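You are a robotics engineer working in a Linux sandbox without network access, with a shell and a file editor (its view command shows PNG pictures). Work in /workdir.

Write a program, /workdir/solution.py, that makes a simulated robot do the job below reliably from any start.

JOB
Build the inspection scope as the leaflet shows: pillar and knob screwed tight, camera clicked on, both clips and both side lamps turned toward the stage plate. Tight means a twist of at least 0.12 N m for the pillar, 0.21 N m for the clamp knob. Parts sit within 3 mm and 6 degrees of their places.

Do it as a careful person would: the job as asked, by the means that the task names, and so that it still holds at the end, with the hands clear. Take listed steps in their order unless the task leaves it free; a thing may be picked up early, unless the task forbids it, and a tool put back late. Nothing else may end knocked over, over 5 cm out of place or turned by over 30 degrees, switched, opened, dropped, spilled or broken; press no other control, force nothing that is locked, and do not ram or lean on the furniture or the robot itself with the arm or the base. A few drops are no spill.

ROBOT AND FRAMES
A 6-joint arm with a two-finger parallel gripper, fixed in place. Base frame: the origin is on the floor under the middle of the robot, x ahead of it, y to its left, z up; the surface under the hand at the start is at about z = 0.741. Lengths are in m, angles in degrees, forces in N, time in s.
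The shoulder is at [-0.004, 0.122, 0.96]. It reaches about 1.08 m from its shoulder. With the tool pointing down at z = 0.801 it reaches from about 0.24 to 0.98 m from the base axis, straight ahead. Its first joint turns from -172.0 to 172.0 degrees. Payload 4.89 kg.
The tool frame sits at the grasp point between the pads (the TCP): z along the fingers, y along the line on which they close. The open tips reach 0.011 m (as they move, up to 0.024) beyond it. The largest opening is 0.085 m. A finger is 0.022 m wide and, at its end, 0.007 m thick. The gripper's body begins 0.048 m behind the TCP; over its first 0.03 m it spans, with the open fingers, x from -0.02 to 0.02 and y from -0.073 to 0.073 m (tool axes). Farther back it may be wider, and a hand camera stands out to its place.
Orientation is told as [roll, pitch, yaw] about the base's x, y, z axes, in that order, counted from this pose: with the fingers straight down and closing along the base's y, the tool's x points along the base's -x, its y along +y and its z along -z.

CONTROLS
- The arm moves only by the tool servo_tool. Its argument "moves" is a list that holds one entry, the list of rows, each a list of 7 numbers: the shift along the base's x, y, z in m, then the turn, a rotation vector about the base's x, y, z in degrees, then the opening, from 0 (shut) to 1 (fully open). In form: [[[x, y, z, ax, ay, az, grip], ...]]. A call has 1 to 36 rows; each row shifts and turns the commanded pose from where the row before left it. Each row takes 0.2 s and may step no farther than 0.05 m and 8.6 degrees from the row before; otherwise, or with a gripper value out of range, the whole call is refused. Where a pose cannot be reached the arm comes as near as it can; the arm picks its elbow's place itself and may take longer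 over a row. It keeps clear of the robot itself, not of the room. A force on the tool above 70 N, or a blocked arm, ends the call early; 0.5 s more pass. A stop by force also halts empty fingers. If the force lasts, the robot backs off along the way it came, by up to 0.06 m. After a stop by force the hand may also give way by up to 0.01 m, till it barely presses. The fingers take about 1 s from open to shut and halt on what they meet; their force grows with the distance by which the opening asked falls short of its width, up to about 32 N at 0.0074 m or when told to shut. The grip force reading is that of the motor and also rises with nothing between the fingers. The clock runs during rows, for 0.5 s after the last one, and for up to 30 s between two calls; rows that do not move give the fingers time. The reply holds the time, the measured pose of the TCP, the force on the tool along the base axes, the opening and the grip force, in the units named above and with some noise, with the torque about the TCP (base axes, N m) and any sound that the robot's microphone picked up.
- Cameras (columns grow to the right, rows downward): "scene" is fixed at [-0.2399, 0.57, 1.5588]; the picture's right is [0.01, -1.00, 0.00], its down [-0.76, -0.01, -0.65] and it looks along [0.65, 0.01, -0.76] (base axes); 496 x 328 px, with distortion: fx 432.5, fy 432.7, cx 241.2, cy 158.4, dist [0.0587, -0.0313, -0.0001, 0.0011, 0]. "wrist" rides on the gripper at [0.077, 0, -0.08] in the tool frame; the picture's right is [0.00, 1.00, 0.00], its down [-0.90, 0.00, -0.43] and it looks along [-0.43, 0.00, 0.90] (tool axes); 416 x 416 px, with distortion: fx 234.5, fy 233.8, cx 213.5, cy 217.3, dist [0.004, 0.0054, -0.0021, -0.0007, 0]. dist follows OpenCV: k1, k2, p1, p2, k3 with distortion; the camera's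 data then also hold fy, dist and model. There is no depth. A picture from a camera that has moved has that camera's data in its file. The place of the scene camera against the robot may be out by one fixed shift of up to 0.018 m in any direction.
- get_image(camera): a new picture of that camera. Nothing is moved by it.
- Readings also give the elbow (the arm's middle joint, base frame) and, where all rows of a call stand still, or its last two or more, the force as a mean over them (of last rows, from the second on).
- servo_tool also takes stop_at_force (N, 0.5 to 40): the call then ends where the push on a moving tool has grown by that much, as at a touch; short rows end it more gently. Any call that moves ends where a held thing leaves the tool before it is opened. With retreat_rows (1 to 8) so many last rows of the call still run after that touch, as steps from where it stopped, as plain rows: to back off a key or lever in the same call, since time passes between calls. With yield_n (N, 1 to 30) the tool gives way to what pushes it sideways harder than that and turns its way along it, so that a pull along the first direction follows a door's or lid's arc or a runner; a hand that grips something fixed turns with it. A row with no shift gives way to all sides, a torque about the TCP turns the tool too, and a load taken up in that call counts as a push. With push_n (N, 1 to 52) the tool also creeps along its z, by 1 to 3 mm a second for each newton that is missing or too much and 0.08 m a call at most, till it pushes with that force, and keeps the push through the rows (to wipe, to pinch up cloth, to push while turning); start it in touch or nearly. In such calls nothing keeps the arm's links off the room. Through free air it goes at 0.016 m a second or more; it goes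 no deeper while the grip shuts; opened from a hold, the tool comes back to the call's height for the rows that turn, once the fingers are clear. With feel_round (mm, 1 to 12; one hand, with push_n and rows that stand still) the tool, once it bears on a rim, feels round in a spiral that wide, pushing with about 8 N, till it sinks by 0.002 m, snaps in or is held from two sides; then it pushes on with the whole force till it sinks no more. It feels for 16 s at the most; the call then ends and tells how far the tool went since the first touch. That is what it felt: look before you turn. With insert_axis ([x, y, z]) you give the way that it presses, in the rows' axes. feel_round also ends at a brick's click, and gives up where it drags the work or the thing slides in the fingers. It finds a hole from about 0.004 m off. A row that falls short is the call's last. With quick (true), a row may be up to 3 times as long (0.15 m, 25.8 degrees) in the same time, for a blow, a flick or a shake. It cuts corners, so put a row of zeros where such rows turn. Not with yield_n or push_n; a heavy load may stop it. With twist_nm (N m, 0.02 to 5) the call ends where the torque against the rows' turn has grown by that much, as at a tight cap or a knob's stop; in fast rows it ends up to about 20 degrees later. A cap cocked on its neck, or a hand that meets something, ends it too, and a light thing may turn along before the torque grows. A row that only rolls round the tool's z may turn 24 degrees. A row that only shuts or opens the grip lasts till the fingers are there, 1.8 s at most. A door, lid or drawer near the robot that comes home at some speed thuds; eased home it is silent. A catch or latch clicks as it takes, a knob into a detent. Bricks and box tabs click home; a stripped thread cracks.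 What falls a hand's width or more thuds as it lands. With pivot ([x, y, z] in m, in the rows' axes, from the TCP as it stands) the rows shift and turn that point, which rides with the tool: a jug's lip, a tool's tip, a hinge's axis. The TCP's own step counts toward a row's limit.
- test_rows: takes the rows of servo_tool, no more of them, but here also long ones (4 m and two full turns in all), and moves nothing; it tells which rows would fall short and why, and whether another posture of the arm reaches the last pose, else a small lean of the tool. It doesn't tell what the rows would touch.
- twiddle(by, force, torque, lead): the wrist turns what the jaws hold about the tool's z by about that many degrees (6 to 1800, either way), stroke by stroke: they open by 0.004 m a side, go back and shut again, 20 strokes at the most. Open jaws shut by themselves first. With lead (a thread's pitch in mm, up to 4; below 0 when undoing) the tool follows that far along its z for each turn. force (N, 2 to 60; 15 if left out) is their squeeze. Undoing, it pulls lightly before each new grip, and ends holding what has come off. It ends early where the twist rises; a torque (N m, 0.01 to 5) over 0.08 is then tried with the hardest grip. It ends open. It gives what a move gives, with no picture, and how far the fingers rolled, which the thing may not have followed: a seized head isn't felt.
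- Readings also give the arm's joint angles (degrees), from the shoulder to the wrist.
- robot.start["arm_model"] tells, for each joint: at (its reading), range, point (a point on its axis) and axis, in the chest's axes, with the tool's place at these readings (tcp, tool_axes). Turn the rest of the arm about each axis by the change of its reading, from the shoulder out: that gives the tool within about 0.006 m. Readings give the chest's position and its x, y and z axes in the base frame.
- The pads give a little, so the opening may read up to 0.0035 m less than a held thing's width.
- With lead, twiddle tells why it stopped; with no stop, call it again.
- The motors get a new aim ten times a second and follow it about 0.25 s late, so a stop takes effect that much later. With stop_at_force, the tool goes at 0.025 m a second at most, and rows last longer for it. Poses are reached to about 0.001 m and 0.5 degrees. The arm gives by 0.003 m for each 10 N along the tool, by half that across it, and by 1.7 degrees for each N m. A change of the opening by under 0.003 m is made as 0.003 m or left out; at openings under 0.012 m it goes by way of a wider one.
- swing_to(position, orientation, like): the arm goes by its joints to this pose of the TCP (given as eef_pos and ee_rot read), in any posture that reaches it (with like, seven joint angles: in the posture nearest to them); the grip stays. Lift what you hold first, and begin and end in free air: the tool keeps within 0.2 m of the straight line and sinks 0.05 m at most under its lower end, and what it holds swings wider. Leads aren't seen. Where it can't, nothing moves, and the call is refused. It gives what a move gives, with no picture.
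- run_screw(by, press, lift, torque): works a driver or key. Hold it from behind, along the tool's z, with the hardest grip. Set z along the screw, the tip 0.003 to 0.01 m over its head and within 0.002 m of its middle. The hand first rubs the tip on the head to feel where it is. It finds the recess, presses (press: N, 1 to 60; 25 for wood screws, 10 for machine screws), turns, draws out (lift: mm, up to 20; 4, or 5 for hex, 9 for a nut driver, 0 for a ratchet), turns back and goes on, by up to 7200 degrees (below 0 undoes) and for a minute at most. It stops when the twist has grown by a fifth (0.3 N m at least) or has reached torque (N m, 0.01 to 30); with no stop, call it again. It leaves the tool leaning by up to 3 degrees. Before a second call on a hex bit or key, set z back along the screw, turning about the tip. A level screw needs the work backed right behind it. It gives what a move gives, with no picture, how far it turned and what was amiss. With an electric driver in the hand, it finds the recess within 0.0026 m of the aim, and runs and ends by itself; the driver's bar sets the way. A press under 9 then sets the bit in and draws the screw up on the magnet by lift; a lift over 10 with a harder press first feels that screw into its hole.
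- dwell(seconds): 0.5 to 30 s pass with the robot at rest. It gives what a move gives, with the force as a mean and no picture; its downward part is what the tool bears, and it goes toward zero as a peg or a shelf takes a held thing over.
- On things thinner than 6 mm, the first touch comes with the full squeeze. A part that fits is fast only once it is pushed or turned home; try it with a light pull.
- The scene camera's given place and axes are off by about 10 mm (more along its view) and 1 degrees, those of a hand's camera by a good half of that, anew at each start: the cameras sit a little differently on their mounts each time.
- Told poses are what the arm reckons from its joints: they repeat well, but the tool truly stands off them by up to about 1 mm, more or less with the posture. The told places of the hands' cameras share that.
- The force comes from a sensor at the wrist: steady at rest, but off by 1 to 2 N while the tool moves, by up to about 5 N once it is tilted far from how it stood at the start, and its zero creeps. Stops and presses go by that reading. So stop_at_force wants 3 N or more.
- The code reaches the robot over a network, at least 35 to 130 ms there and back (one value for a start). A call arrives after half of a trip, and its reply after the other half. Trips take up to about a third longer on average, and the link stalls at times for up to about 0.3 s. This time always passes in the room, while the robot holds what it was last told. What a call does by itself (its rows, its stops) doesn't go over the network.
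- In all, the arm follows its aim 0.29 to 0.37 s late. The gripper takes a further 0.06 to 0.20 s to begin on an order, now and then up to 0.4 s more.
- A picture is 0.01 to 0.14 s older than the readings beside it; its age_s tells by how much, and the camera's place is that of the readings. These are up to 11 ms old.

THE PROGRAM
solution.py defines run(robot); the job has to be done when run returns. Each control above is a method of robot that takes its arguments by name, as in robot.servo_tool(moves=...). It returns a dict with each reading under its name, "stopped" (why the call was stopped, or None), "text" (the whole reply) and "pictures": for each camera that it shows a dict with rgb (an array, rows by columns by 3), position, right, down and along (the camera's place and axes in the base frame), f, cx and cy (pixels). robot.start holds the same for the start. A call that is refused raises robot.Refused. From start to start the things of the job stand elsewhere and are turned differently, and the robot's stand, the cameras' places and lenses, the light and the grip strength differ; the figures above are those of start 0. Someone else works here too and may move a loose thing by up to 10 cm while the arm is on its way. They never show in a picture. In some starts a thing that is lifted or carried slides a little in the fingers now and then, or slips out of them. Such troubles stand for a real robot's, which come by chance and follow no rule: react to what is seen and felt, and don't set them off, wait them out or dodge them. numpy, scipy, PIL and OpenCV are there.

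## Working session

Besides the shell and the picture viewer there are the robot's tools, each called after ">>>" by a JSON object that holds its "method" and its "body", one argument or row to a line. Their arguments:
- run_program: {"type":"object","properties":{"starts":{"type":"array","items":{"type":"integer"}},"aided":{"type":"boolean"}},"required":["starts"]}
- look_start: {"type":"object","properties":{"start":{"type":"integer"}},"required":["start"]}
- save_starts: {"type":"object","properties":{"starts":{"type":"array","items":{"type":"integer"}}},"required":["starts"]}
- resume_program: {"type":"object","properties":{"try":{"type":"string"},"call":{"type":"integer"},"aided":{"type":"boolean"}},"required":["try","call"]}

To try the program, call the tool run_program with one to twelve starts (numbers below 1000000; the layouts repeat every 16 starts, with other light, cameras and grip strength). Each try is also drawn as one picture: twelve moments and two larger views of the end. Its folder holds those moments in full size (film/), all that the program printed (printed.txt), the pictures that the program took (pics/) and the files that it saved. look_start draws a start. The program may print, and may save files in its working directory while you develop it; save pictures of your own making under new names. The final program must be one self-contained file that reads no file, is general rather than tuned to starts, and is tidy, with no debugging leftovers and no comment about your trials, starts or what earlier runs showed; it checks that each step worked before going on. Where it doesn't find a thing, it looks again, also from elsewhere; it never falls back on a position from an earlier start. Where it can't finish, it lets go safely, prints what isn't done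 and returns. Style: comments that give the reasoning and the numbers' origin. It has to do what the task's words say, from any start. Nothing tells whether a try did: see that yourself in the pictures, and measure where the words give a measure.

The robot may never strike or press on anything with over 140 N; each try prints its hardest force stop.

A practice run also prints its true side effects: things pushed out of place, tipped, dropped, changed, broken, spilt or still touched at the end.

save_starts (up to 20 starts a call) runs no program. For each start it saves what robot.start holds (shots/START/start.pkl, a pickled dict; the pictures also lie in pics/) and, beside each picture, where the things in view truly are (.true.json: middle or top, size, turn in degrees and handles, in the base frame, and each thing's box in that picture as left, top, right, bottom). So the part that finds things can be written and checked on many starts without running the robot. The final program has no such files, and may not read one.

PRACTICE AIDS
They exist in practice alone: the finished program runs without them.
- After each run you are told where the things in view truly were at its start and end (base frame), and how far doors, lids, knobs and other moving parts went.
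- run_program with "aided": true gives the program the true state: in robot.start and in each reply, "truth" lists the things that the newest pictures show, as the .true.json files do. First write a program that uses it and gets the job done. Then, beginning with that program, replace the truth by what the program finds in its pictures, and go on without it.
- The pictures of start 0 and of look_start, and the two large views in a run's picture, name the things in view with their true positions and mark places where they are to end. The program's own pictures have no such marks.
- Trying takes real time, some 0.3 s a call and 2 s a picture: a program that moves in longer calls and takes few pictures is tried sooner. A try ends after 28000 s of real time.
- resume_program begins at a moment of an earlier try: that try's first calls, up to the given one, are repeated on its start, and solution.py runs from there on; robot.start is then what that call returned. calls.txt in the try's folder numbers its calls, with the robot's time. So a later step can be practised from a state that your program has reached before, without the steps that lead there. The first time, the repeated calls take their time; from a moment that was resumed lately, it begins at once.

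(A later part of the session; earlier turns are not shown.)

View /workdir/v/a.png

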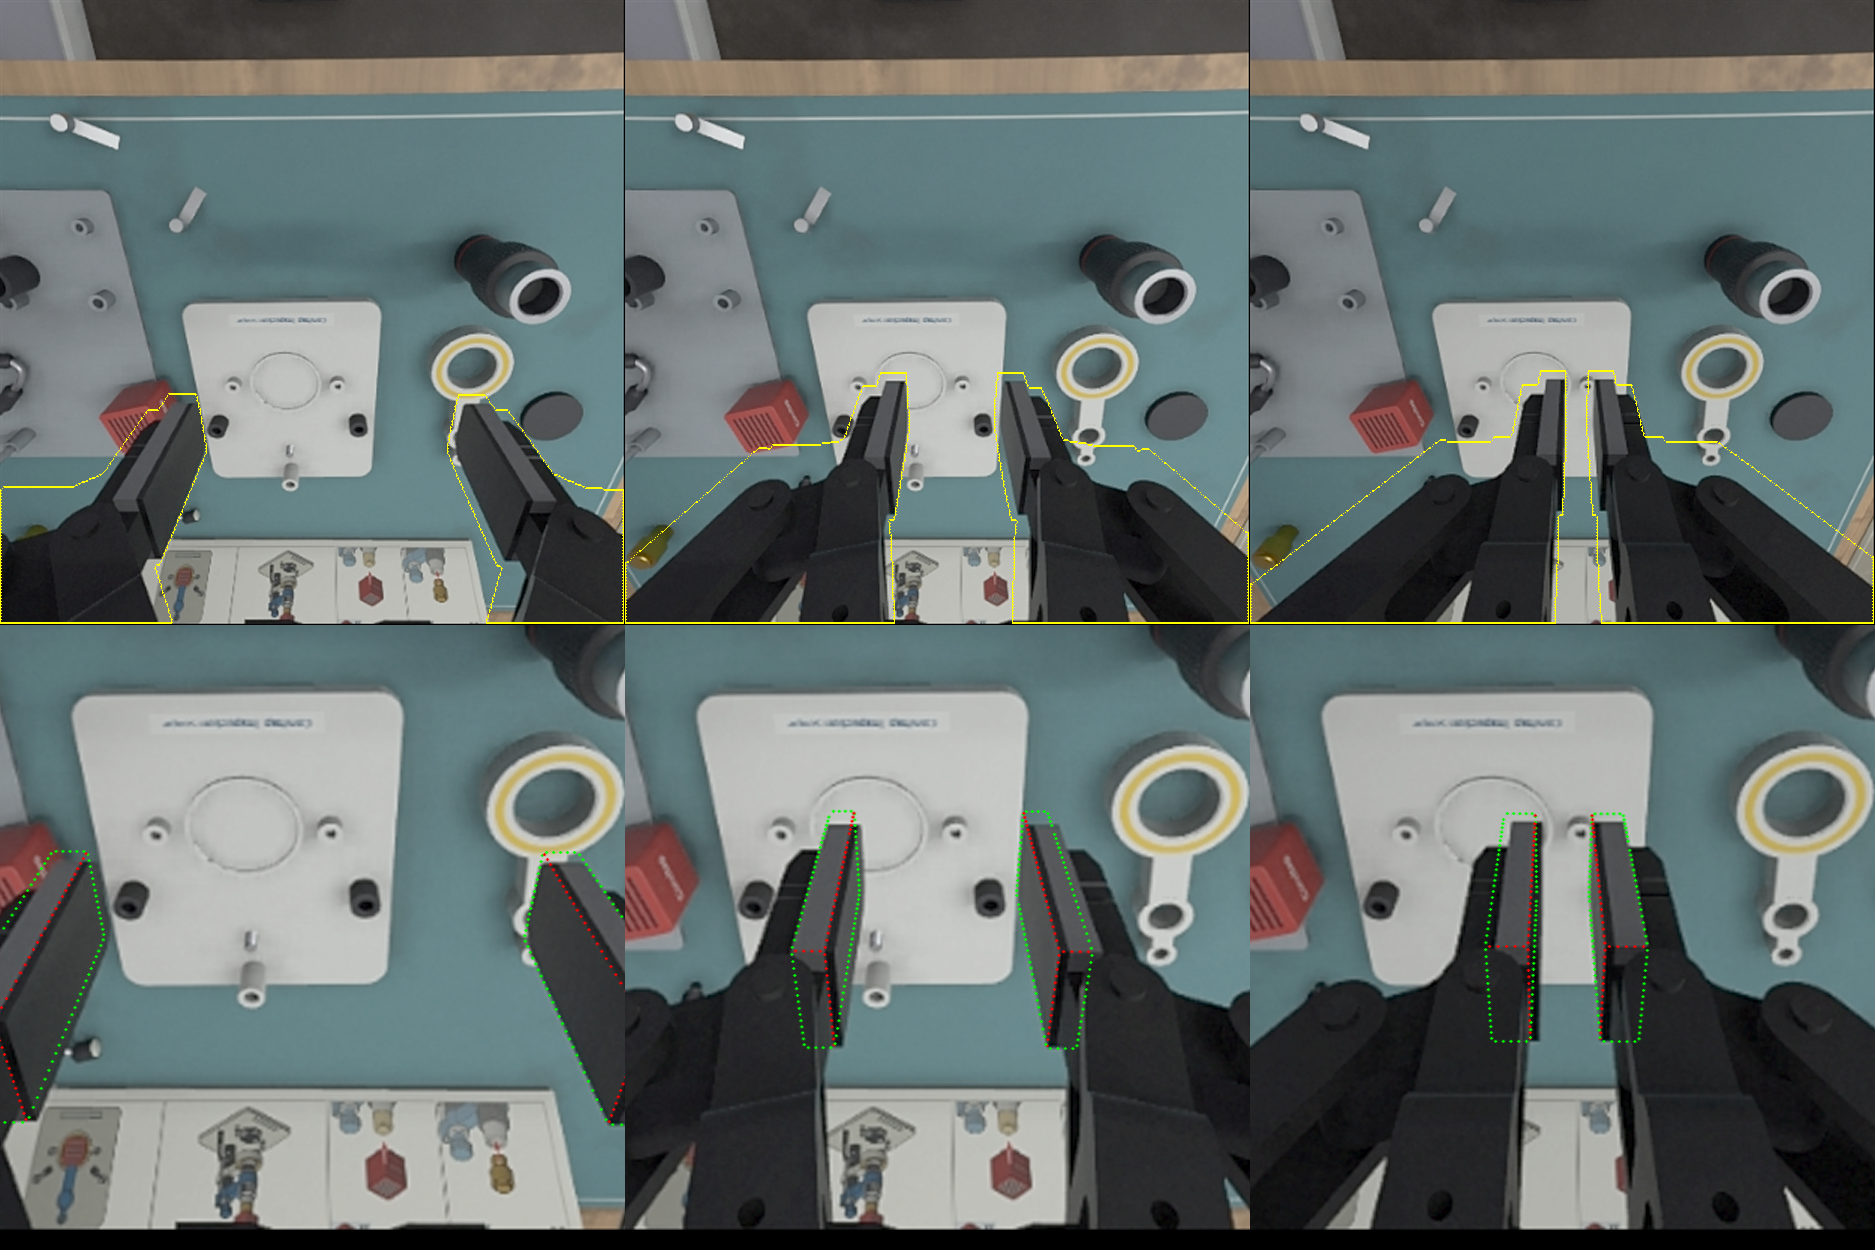

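```bash
cd /workdir; ls; ls src dev runs; wc -l src/* dev/*.py; cat src/10_geometry.py src/20_shapes.py
```

```text
dev
pics
runs
shots
solution.py
src
start0
v
dev:
cal.py
lib0.py
mount2.npy
mount7.npy
shapefit.py
sheet.py
t1.py
t2.py
t3.py
t4.py
vis.py

runs:
002_start7
003_start7
004_start7
005_start7
006_start2
006_start7

src:
10_geometry.py
20_shapes.py
30_models.py
40_fit.py
50_arm.py
   76 src/10_geometry.py
  116 src/20_shapes.py
   53 src/30_models.py
  167 src/40_fit.py
  114 src/50_arm.py
   64 dev/cal.py
   50 dev/lib0.py
   31 dev/shapefit.py
   29 dev/sheet.py
    9 dev/t1.py
   15 dev/t2.py
   45 dev/t3.py
   23 dev/t4.py
   18 dev/vis.py
  810 total
import functools

import cv2
import numpy as np
from scipy import ndimage
from scipy.spatial import cKDTree
from scipy.spatial.transform import Rotation

MM = 0.001
X, Y, Z = np.eye(3)


# ---------------------------------------------------------------- poses (4 x 4 matrices)

def unit(v):
    v = np.asarray(v, float)
    return v / np.maximum(np.linalg.norm(v, axis=-1, keepdims=True), 1e-12)


def pose(p=(0, 0, 0), R=None):
    T = np.eye(4)
    T[:3, 3] = p
    if R is not None:
        T[:3, :3] = R
    return T


def shift(x=0.0, y=0.0, z=0.0):
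    return pose((x, y, z))


def turn(axis, degrees):
    return pose(R=Rotation.from_rotvec(unit(axis) * np.radians(degrees)).as_matrix())


def inv(T):
    return pose(-T[:3, :3].T @ T[:3, 3], T[:3, :3].T)


def apply(T, points):
    return np.asarray(points, float) @ T[:3, :3].T + T[:3, 3]


def twisted(T, step):
    """T after a small step (shift, rotation vector) in its own axes."""
    return T @ pose(step[:3], Rotation.from_rotvec(step[3:]).as_matrix())


def step_between(A, B):
    """The step that takes A to B, the reverse of twisted."""
    D = inv(A) @ B
    return np.r_[D[:3, 3], Rotation.from_matrix(D[:3, :3]).as_rotvec()]


def angle_between(a, b):
    return float(np.degrees(np.arctan2(np.linalg.norm(np.cross(a, b)), np.dot(a, b))))


def tilt_of(T):
    return angle_between(T[:3, 2], Z)


def yaw_of(T):
    return float(np.degrees(np.arctan2(T[1, 0], T[0, 0])))


def wrap(degrees):
    return (degrees + 180.0) % 360.0 - 180.0


def aligned(T, axis, about=(0, 0, 0)):
    """T with its z laid along axis by the shortest turn about one of its own points."""
    w = np.cross(T[:3, 2], axis)
    w = w if np.linalg.norm(w) > 1e-9 else T[:3, 0]
    R = turn(w, angle_between(T[:3, 2], axis))[:3, :3] @ T[:3, :3]
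    return pose(apply(T, about) - R @ np.asarray(about, float), R)


# ---------------------------------------------------------------- shapes
# A solid is a grid of points, rows along its profile and columns round it, given in mm.

def lathe(profile, at=(0, 0, 0), lean=0.0):
    """A turned solid. The profile (radius, height) runs outward at the foot, then up, then inward."""
    profile = np.array(profile, float)
    n = 48 if profile[:, 0].max() > 17 else 32 if profile[:, 0].max() > 6 else 20
    a = np.arange(n) * 2 * np.pi / n
    r = profile[:, :1] * (1 + 0.25 * (np.pi / n) ** 2)      # centres the polygon on the true circle
    grid = np.stack([r * np.cos(a), r * np.sin(a), profile[:, 1:] + 0 * a], -1)
    return apply(pose(at) @ turn(Y, lean), grid)


def tube(bore, outer, z0, z1, at=(0, 0, 0), chamfer=0.0):
    top = [(bore + chamfer, z1), (bore, z1 - chamfer)] if chamfer else [(bore, z1)]
    return lathe([(bore, z0), (outer, z0), (outer, z1)] + top + [(bore, z0)], at)


def block(xs, ys, zs, corner=0.0):
    """A box whose upright edges may be rounded."""
    outline = []
    for k, (i, j) in enumerate(((1, 1), (0, 1), (0, 0), (1, 0))):
        middle = np.array([xs[i], ys[j]]) - corner * (np.array([i, j]) * 2 - 1)
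        for a in np.radians(90 * k + (np.linspace(0, 90, 6) if corner else np.zeros(1))):
            outline.append(middle + corner * np.array([np.cos(a), np.sin(a)]))
    outline = np.array(outline)
    centre = outline * 0 + outline.mean(0)
    rows = ((centre, zs[0]), (outline, zs[0]), (outline, zs[1]), (centre, zs[1]))
    return np.array([np.c_[xy, np.full(len(xy), z)] for xy, z in rows], float)


def hose(path, radius):
    """A round rod along a path of (x, z) points."""
    path = np.array([(x, 0, z) for x, z in path], float)
    across = np.cross(Y, unit(np.gradient(path, axis=0)))
    a = np.arange(16)[None, :, None] * np.pi / 8
    return path[:, None] + radius * (across[:, None] * np.cos(a) + Y * np.sin(a))


def within(points, grid, margin):
    """Which points lie inside the outline of an upright solid, seen from above."""
    hull = cv2.convexHull(grid.reshape(-1, 3)[:, :2].astype(np.float32))
    return np.array([cv2.pointPolygonTest(hull, (float(x), float(y)), True) > -margin for x, y, _ in points])


class Shape:
    """A part's model: triangles (to tell what hides what), points on its edges (to fit it to
    pictures) and points on its skin (for colours and clearances). solids: (colour, grid) pairs;
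    fused: the solids are one flat casting, so their edges end where they run into each other."""

    def __init__(self, solids, fused=False, pitch=1.5):
        edges, triangles, skins = [], [], []
        for k, (colour, grid) in enumerate(solids):
            a, b, c, d = grid[:-1], np.roll(grid, -1, 1)[:-1], np.roll(grid, -1, 1)[1:], grid[1:]
            normal = unit(np.cross(c - a, d - b))
            tri = np.r_[np.stack([a, b, c], 2).reshape(-1, 3, 3), np.stack([a, c, d], 2).reshape(-1, 3, 3)]
            cross = np.cross(tri[:, 1] - tri[:, 0], tri[:, 2] - tri[:, 0])
            area = np.linalg.norm(cross, axis=1) / 2
            triangles.append(tri[area > 1e-6])
            skins.append(self._skin(tri, cross, area, 1.7 * pitch, k))
            first = 0 if np.allclose(grid[0], grid[-1]) else 1
            start = np.r_[a[first:].reshape(-1, 3), a.reshape(-1, 3)]
            end = np.r_[b[first:].reshape(-1, 3), d.reshape(-1, 3)]
            n1 = np.r_[normal[first:].reshape(-1, 3), normal.reshape(-1, 3)]
            n2 = np.r_[np.roll(normal, 1, 0)[first:].reshape(-1, 3), np.roll(normal, 1, 1).reshape(-1, 3)]
            length = np.linalg.norm(end - start, axis=1)
            real = (length > 1e-6) & ((n1 * n2).sum(1) < 0.9999)
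            count = np.ceil(length / pitch).astype(int) * real
            i = np.repeat(np.arange(len(count)), count)
            along = (np.arange(len(i)) - np.repeat(np.cumsum(count) - count, count) + 0.5) / count[i]
            points = start[i] + (end - start)[i] * along[:, None]
            keep = np.ones(len(i), bool)
            for other in (g for j, (_, g) in enumerate(solids) if fused and j != k):
                keep &= ~within(points, other, 0.05)
            edges.append(np.c_[points * MM, unit(end - start)[i], n1[i], n2[i], length[i] / count[i] * MM,
                               np.full(len(i), k)][keep])
        e, s = np.concatenate(edges), np.concatenate(skins)
        self.points, self.tangents, self.n1, self.n2 = e[:, 0:3], e[:, 3:6], e[:, 6:9], e[:, 9:12]
        self.lengths, self.solid = e[:, 12], e[:, 13].astype(int)
        self.sharp = (self.n1 * self.n2).sum(1) < np.cos(np.radians(35))
        self.lottery = (np.arange(len(e)) * 0.6180339887) % 1.0      # thins edge points out evenly
        self.triangles = np.concatenate(triangles) * MM
        self.skin, self.skin_normals, self.skin_solid = s[:, :3] * MM, s[:, 3:6], s[:, 6].astype(int)
        self.colours = np.array([colour for colour, _ in solids])
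        self.corners = np.unique(self.triangles.reshape(-1, 3).round(5), axis=0)
        self.middle = (self.corners.min(0) + self.corners.max(0)) / 2
        self.radius = np.linalg.norm(self.corners - self.middle, axis=1).max()

    @staticmethod
    def _skin(tri, cross, area, pitch, solid):
        n = max(8, int(area.sum() / pitch ** 2))
        k = np.arange(n) + 0.5
        i = np.searchsorted(np.cumsum(area), k / n * area.sum())
        u, v = np.sqrt((k * 0.7548776662) % 1.0)[:, None], ((k * 0.5698402910) % 1.0)[:, None]
        points = tri[i, 0] * (1 - u) + tri[i, 1] * u * (1 - v) + tri[i, 2] * u * v
        return np.c_[points, unit(cross[i]), np.full(n, solid)]

    def hides(self, eye, points):
        """Which points the shape hides from the eye (all in its own frame)."""
        rays = points - eye
        reach = np.linalg.norm(rays, axis=1)
        near = np.linalg.norm(np.cross(rays / reach[:, None], self.middle - eye), axis=1) < self.radius
        hidden = np.zeros(len(points), bool)
        if near.any():
            a, b, c = (self.triangles[:, k] - eye for k in range(3))
            bc = np.cross(b, c)
            det = (a * bc).sum(1)
            f = det < -1e-13                                 # the triangles that face the eye
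            a, b, c, det = a[f], b[f], c[f], det[f, None]
            r = rays[near].astype(np.float32)
            u, v, w = (r @ (m / det).T.astype(np.float32) for m in (bc[f], np.cross(c, a), np.cross(a, b)))
            ahead = (1 + 0.6 * MM / reach[near, None]).astype(np.float32)
            hidden[near] = ((np.minimum(np.minimum(u, v), w) >= 0) & (u + v + w > ahead)).any(1)
        return hidden
```

```bash
cd /workdir; cat src/30_models.py src/40_fit.py
```

```text
# ---------------------------------------------------------------- the parts
# All measures in mm, fitted to close pictures of the parts. A part's z is its axis, from its foot.
# The base's frame lies on its top, with the label toward -y.

STAGE_AT, PILLAR_AT, ROD_AT = (0, -22, 0), (0, 58, 0), (0, 88, 0)
CLIPS_AT, LAMPS_AT = ((48, -22, 0), (-48, -22, 0)), ((68, 24, 0), (-68, 24, 0))


def arm_shape(colour, height, bore, outer):
    """The ring lamp and the lens arm: a ring 80 mm ahead of the pillar's eye, the rod's eye 30 mm behind."""
    return Shape([(colour, tube(bore, outer, 0, height, (0, -80, 0), 1)),
                  (colour, tube(10.4, 16, 0, height, chamfer=1)),
                  (colour, tube(4.4, 9, 0, height, (0, 30, 0), 1)),
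                  (colour, block((-10.8, 10.8), (-77 + bore, -11.7), (0, height))),
                  (colour, block((-6, 6), (13, 24), (0, height)))], fused=True)


def lamp_shape():
    t = np.linspace(0, 1, 9)[:, None]
    knots = np.array([(0, 40), (0, 57.5), (0.8, 67.5), (13.3, 67.4)])
    neck = (1 - t) ** 3 * knots[0] + 3 * t * (1 - t) * ((1 - t) * knots[1] + t * knots[2]) + t ** 3 * knots[3]
    return Shape([("black", lathe([(0, 0), (3.9, 0), (3.9, 13), (7.4, 13), (7.4, 37), (3, 40), (0, 40)])),
                  ("steel", hose(neck, 2.3)),
                  ("black", lathe([(0, 0), (3.5, 0), (6.9, 3.5), (6.9, 17.7), (0, 17.7)], (13.3, 0, 67.4), 126.5))])


SHAPES = {
    "base": Shape([("white", block((-84.6, 84.6), (-101.6, 101.6), (-14, 0), 13.7)),
                   ("white", tube(30.2, 33, 0, 3.2, STAGE_AT)),
                   ("steel", lathe([(0, 0), (4, 0), (4, 11), (3, 12), (0, 12)], PILLAR_AT)),
                   ("white", tube(4.3, 8, 0, 22, ROD_AT))]
                  + [("white", tube(3, 7, 0, 8, at)) for at in CLIPS_AT]
                  + [("black", tube(4.8, 9, 0, 14, at)) for at in LAMPS_AT]),
    "pillar": Shape([("steel", lathe([(0, 0), (10, 0), (10, 127), (9, 128), (3, 128), (3, 147.3),
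                                      (2.3, 148), (0, 148)]))]),
    "rod": Shape([("steel", lathe([(0, 0), (4, 0), (4, 131.2), (3.2, 132), (0, 132)]))]),
    "plate": Shape([("black", lathe([(0, 0), (28.9, 0), (28.9, 8), (0, 8)]))]),
    "long sleeve": Shape([("black", tube(10.4, 15, 0, 60, chamfer=1))]),
    "short sleeve": Shape([("black", tube(10.4, 15, 0, 30, chamfer=1))]),
    "clip": Shape([("steel", lathe([(0, 0), (2.4, 0), (2.4, 7), (5.4, 7), (5.4, 18), (4.7, 21.5), (0, 21.5)])),
                   ("steel", block((0, 32.1), (-4.5, 4.5), (7.3, 8.2)))]),
    "ring lamp": arm_shape("white", 18, 22, 36),
    "lens arm": arm_shape("blue", 22, 19.4, 26),
    "washer": Shape([("steel", tube(3.8, 15, 0, 6, chamfer=1))]),
    "knob": Shape([("blue", lathe([(0, 0), (9, 0), (9, 13.5), (16, 13.5), (16, 25.4), (14.4, 27), (0, 27)]))]),
    "lamp": lamp_shape(),
    "lens": Shape([("black", lathe([(0, 0), (19, 0), (19, 48), (23, 48), (23, 72.8), (21.8, 74), (0, 74)])),
                   ("steel", tube(11.6, 17, 74, 94, chamfer=1))]),
    "adapter": Shape([("brass", lathe([(0, 0), (11, 0), (11, 16), (16, 16), (16, 36), (12, 36), (12, 40), (0, 40)]))]),
    "camera": Shape([("red", block((-23, 23), (-23, 23), (6, 46), 4)), ("black", tube(13, 17, 0, 6))]),
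}


# ---------------------------------------------------------------- pictures, and fitting shapes to them

class View:
    """A picture with its camera. told is the camera's pose as the robot gives it, mount the
    correction to that, and blind the pixels that the fingers cover."""

    def __init__(self, picture, mount=None, blind=None):
        axes = np.array([picture["right"], picture["down"], picture["along"]], float).T
        self.told = pose(picture["position"], Rotation.from_matrix(axes).as_matrix())
        self.T = self.told if mount is None else self.told @ mount
        self.rgb = np.asarray(picture["rgb"], np.uint8)
        self.focal = np.array([picture["f"], picture.get("fy", picture["f"])], float)
        self.centre = np.array([picture["cx"], picture["cy"]], float)
        self.dist = np.array(picture.get("dist", np.zeros(5)), float)
        self.smooth = cv2.GaussianBlur(self.rgb.astype(np.float32), (0, 0), 0.6)
        self.blind = np.zeros(self.rgb.shape[:2], bool) if blind is None else blind

    @property
    def eye(self):
        return self.T[:3, 3]

    def pixels(self, c):
        """Pixels of points given in the camera's frame."""
        depth = np.maximum(c[..., 2], 1e-3)
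        x, y = np.clip(c[..., 0] / depth, -1.8, 1.8), np.clip(c[..., 1] / depth, -1.8, 1.8)
        k1, k2, p1, p2, k3 = self.dist
        r = np.minimum(x * x + y * y, 2.2)
        g = 1 + r * (k1 + r * (k2 + r * k3))
        return np.stack([x * g + 2 * p1 * x * y + p2 * (r + 2 * x * x),
                         y * g + 2 * p2 * x * y + p1 * (r + 2 * y * y)], -1) * self.focal + self.centre

    def project(self, points):
        return self.pixels(apply(inv(self.T), points))

    def rays(self, uv):
        K = np.array([[self.focal[0], 0, self.centre[0]], [0, self.focal[1], self.centre[1]], [0, 0, 1]])
        xy = cv2.undistortPoints(np.asarray(uv, float).reshape(-1, 1, 2), K, self.dist).reshape(-1, 2)
        return np.c_[xy, np.ones(len(xy))] @ self.T[:3, :3].T

    def on_level(self, uv, z):
        rays = self.rays(uv)
        return self.eye + rays * ((z - self.eye[2]) / np.minimum(rays[:, 2], -1e-3))[:, None]

    def shows(self, uv, border=3):
        h, w = self.blind.shape
        u, v = np.round(uv[..., 0]).astype(int), np.round(uv[..., 1]).astype(int)
        inside = (u >= border) & (u < w - border) & (v >= border) & (v < h - border)
        return inside & ~self.blind[np.clip(v, 0, h - 1), np.clip(u, 0, w - 1)]


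def sample(image, uv):
    """The image's values at an array of pixel places."""
    flat = uv.reshape(-1, 2).astype(np.float32)
    padded = np.r_[flat, np.zeros((-len(flat) % 512 + 512, 2), np.float32)].reshape(-1, 512, 2)
    values = cv2.remap(image, padded, None, cv2.INTER_LINEAR, borderMode=cv2.BORDER_REPLICATE)
    return values.reshape((-1,) + image.shape[2:])[:len(flat)].reshape(uv.shape[:-1] + image.shape[2:])


class Body:
    """A shape at a pose."""

    def __init__(self, shape, T, name=""):
        self.shape, self.T, self.name = shape, T, name

    @property
    def middle(self):
        return apply(self.T, self.shape.middle)

    def hides(self, eye, points):
        back = inv(self.T)
        return self.shape.hides(apply(back, eye), apply(back, points))


class Edges:
    """The edge points of a body that a view shows: index into the shape, pixel, normal in the
    picture (outward on the outline), and whether the point is on an outline."""

    def __init__(self, index, uv, normal, outline):
        self.index, self.uv, self.normal, self.outline = index, uv, normal, outline


def visible_edges(view, body, others=(), spacing=2.5):
    s, C = body.shape, inv(view.T) @ body.T
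    eye = inv(C)[:3, 3]
    sight = eye - s.points
    front1, front2 = (sight * s.n1).sum(1) > 0, (sight * s.n2).sum(1) > 0
    i = np.nonzero((front1 != front2) | (s.sharp & front1 & front2))[0]
    c = apply(C, s.points[i])
    uv = view.pixels(c)
    along = view.pixels(c + s.tangents[i] @ C[:3, :3].T * 0.1 * MM) - uv
    size = np.linalg.norm(along, axis=1) * s.lengths[i] / (0.1 * MM)
    keep = (s.lottery[i] < size / spacing) & view.shows(uv) & (c[:, 2] > 0.02)
    keep[keep] = ~s.hides(eye, s.points[i[keep]])
    for other in others:
        keep[keep] = ~other.hides(view.eye, apply(body.T, s.points[i[keep]]))
    i, c, uv, along = i[keep], c[keep], uv[keep], unit(along[keep])
    normal = np.c_[along[:, 1], -along[:, 0]]
    outward = view.pixels(c + (s.n1[i] + s.n2[i]) @ C[:3, :3].T * 0.1 * MM) - uv
    normal *= np.where((normal * outward).sum(1) < 0, -1.0, 1.0)[:, None]
    return Edges(i, uv, normal, (front1 != front2)[i])


def steps_across(view, e, reach):
    """Looks along each edge point's normal. Gives the offsets (pixels) and contrasts of the
    three strongest steps of colour within reach."""
    t = np.arange(-reach - 1.0, reach + 1.01, 0.5)
    line = e.uv[:, None] + e.normal[:, None] * t[None, :, None]
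    side = e.normal[:, None, ::-1] * (0.8, -0.8)
    profile = (sample(view.smooth, line + side) + sample(view.smooth, line - side)) / 2
    slope = np.linalg.norm(profile[:, 2:] - profile[:, :-2], axis=2)
    level = profile[:, 1:-1].mean(2)
    left, mid, right = slope[:, :-2], slope[:, 1:-1], slope[:, 2:]
    contrast = mid / (level[:, 1:-1] + 25.0) * ((mid > left) & (mid >= right)) * view.shows(line[:, 2:-2], 1)
    offset = t[2:-2] + 0.25 * np.clip((left - right) / np.minimum(left - 2 * mid + right, -1e-6), -1, 1)
    best = np.argsort(-contrast, axis=1)[:, :3]
    return np.take_along_axis(offset, best, 1), np.take_along_axis(contrast, best, 1)


class Match:
    """A body's edges in one view, with the steps of colour near them."""

    def __init__(self, view, body, others, reach):
        self.view, self.body = view, body
        self.e = visible_edges(view, body, others)
        self.points = body.shape.points[self.e.index]
        self.offsets, contrast = steps_across(view, self.e, reach)
        self.trust = contrast ** 2 / (contrast ** 2 + 0.07 ** 2)      # grain alone gives about 0.02

    def equations(self, scale):
        """Residuals (pixels) to the likeliest step, their weights, and their derivatives by a
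        small step of the body and of the camera, each in its own axes."""
        C = inv(self.view.T) @ self.body.T
        c = apply(C, self.points)
        moved = ((self.view.pixels(c) - self.e.uv) * self.e.normal).sum(1)
        residuals = self.offsets - moved[:, None]
        weights = self.trust / (1 + (residuals / scale) ** 2) ** 2
        k = np.arange(len(c)), weights.argmax(1)
        g = self.e.normal * self.view.focal / c[:, 2:]
        g = np.c_[g, -(g * c[:, :2]).sum(1) / c[:, 2]]
        gb = g @ C[:3, :3]
        return residuals[k], weights[k], np.c_[gb, np.cross(self.points, gb)], -np.c_[g, np.cross(c, g)]


# Neighbouring edge points share their errors, so each counts as if it were good to a pixel only.
def spread(mm, degrees):
    """The weight matrix of a belief about a pose: its spreads along and about the body's axes."""
    return np.diag(1 / np.r_[np.ones(3) * mm * MM, np.radians(np.ones(3) * degrees)] ** 2)


def fit(body, views, others=(), weight=None, belief=None, reaches=(6, 3, 2)):
    """Moves the body until its edges lie on the pictures' edges, held toward the believed pose
    by weight. Gives the share of its edge points that found their edge."""
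    belief = body.T if belief is None else belief
    weight = spread(10, 20) if weight is None else weight
    for reach in reaches:
        matches = [Match(view, body, others, reach) for view in views]
        for scale in np.geomspace(reach, reach / 2.5, 4):
            H, b = weight.copy(), -weight @ step_between(belief, body.T)
            for m in matches:
                r, w, J, _ = m.equations(scale)
                H += (J.T * w) @ J
                b += (J.T * w) @ r
            body.T = twisted(body.T, np.linalg.solve(H, b))
    found = np.concatenate([m.equations(1.2)[1] for m in matches])
    return float(found.sum() / max(len(found), 12))
```

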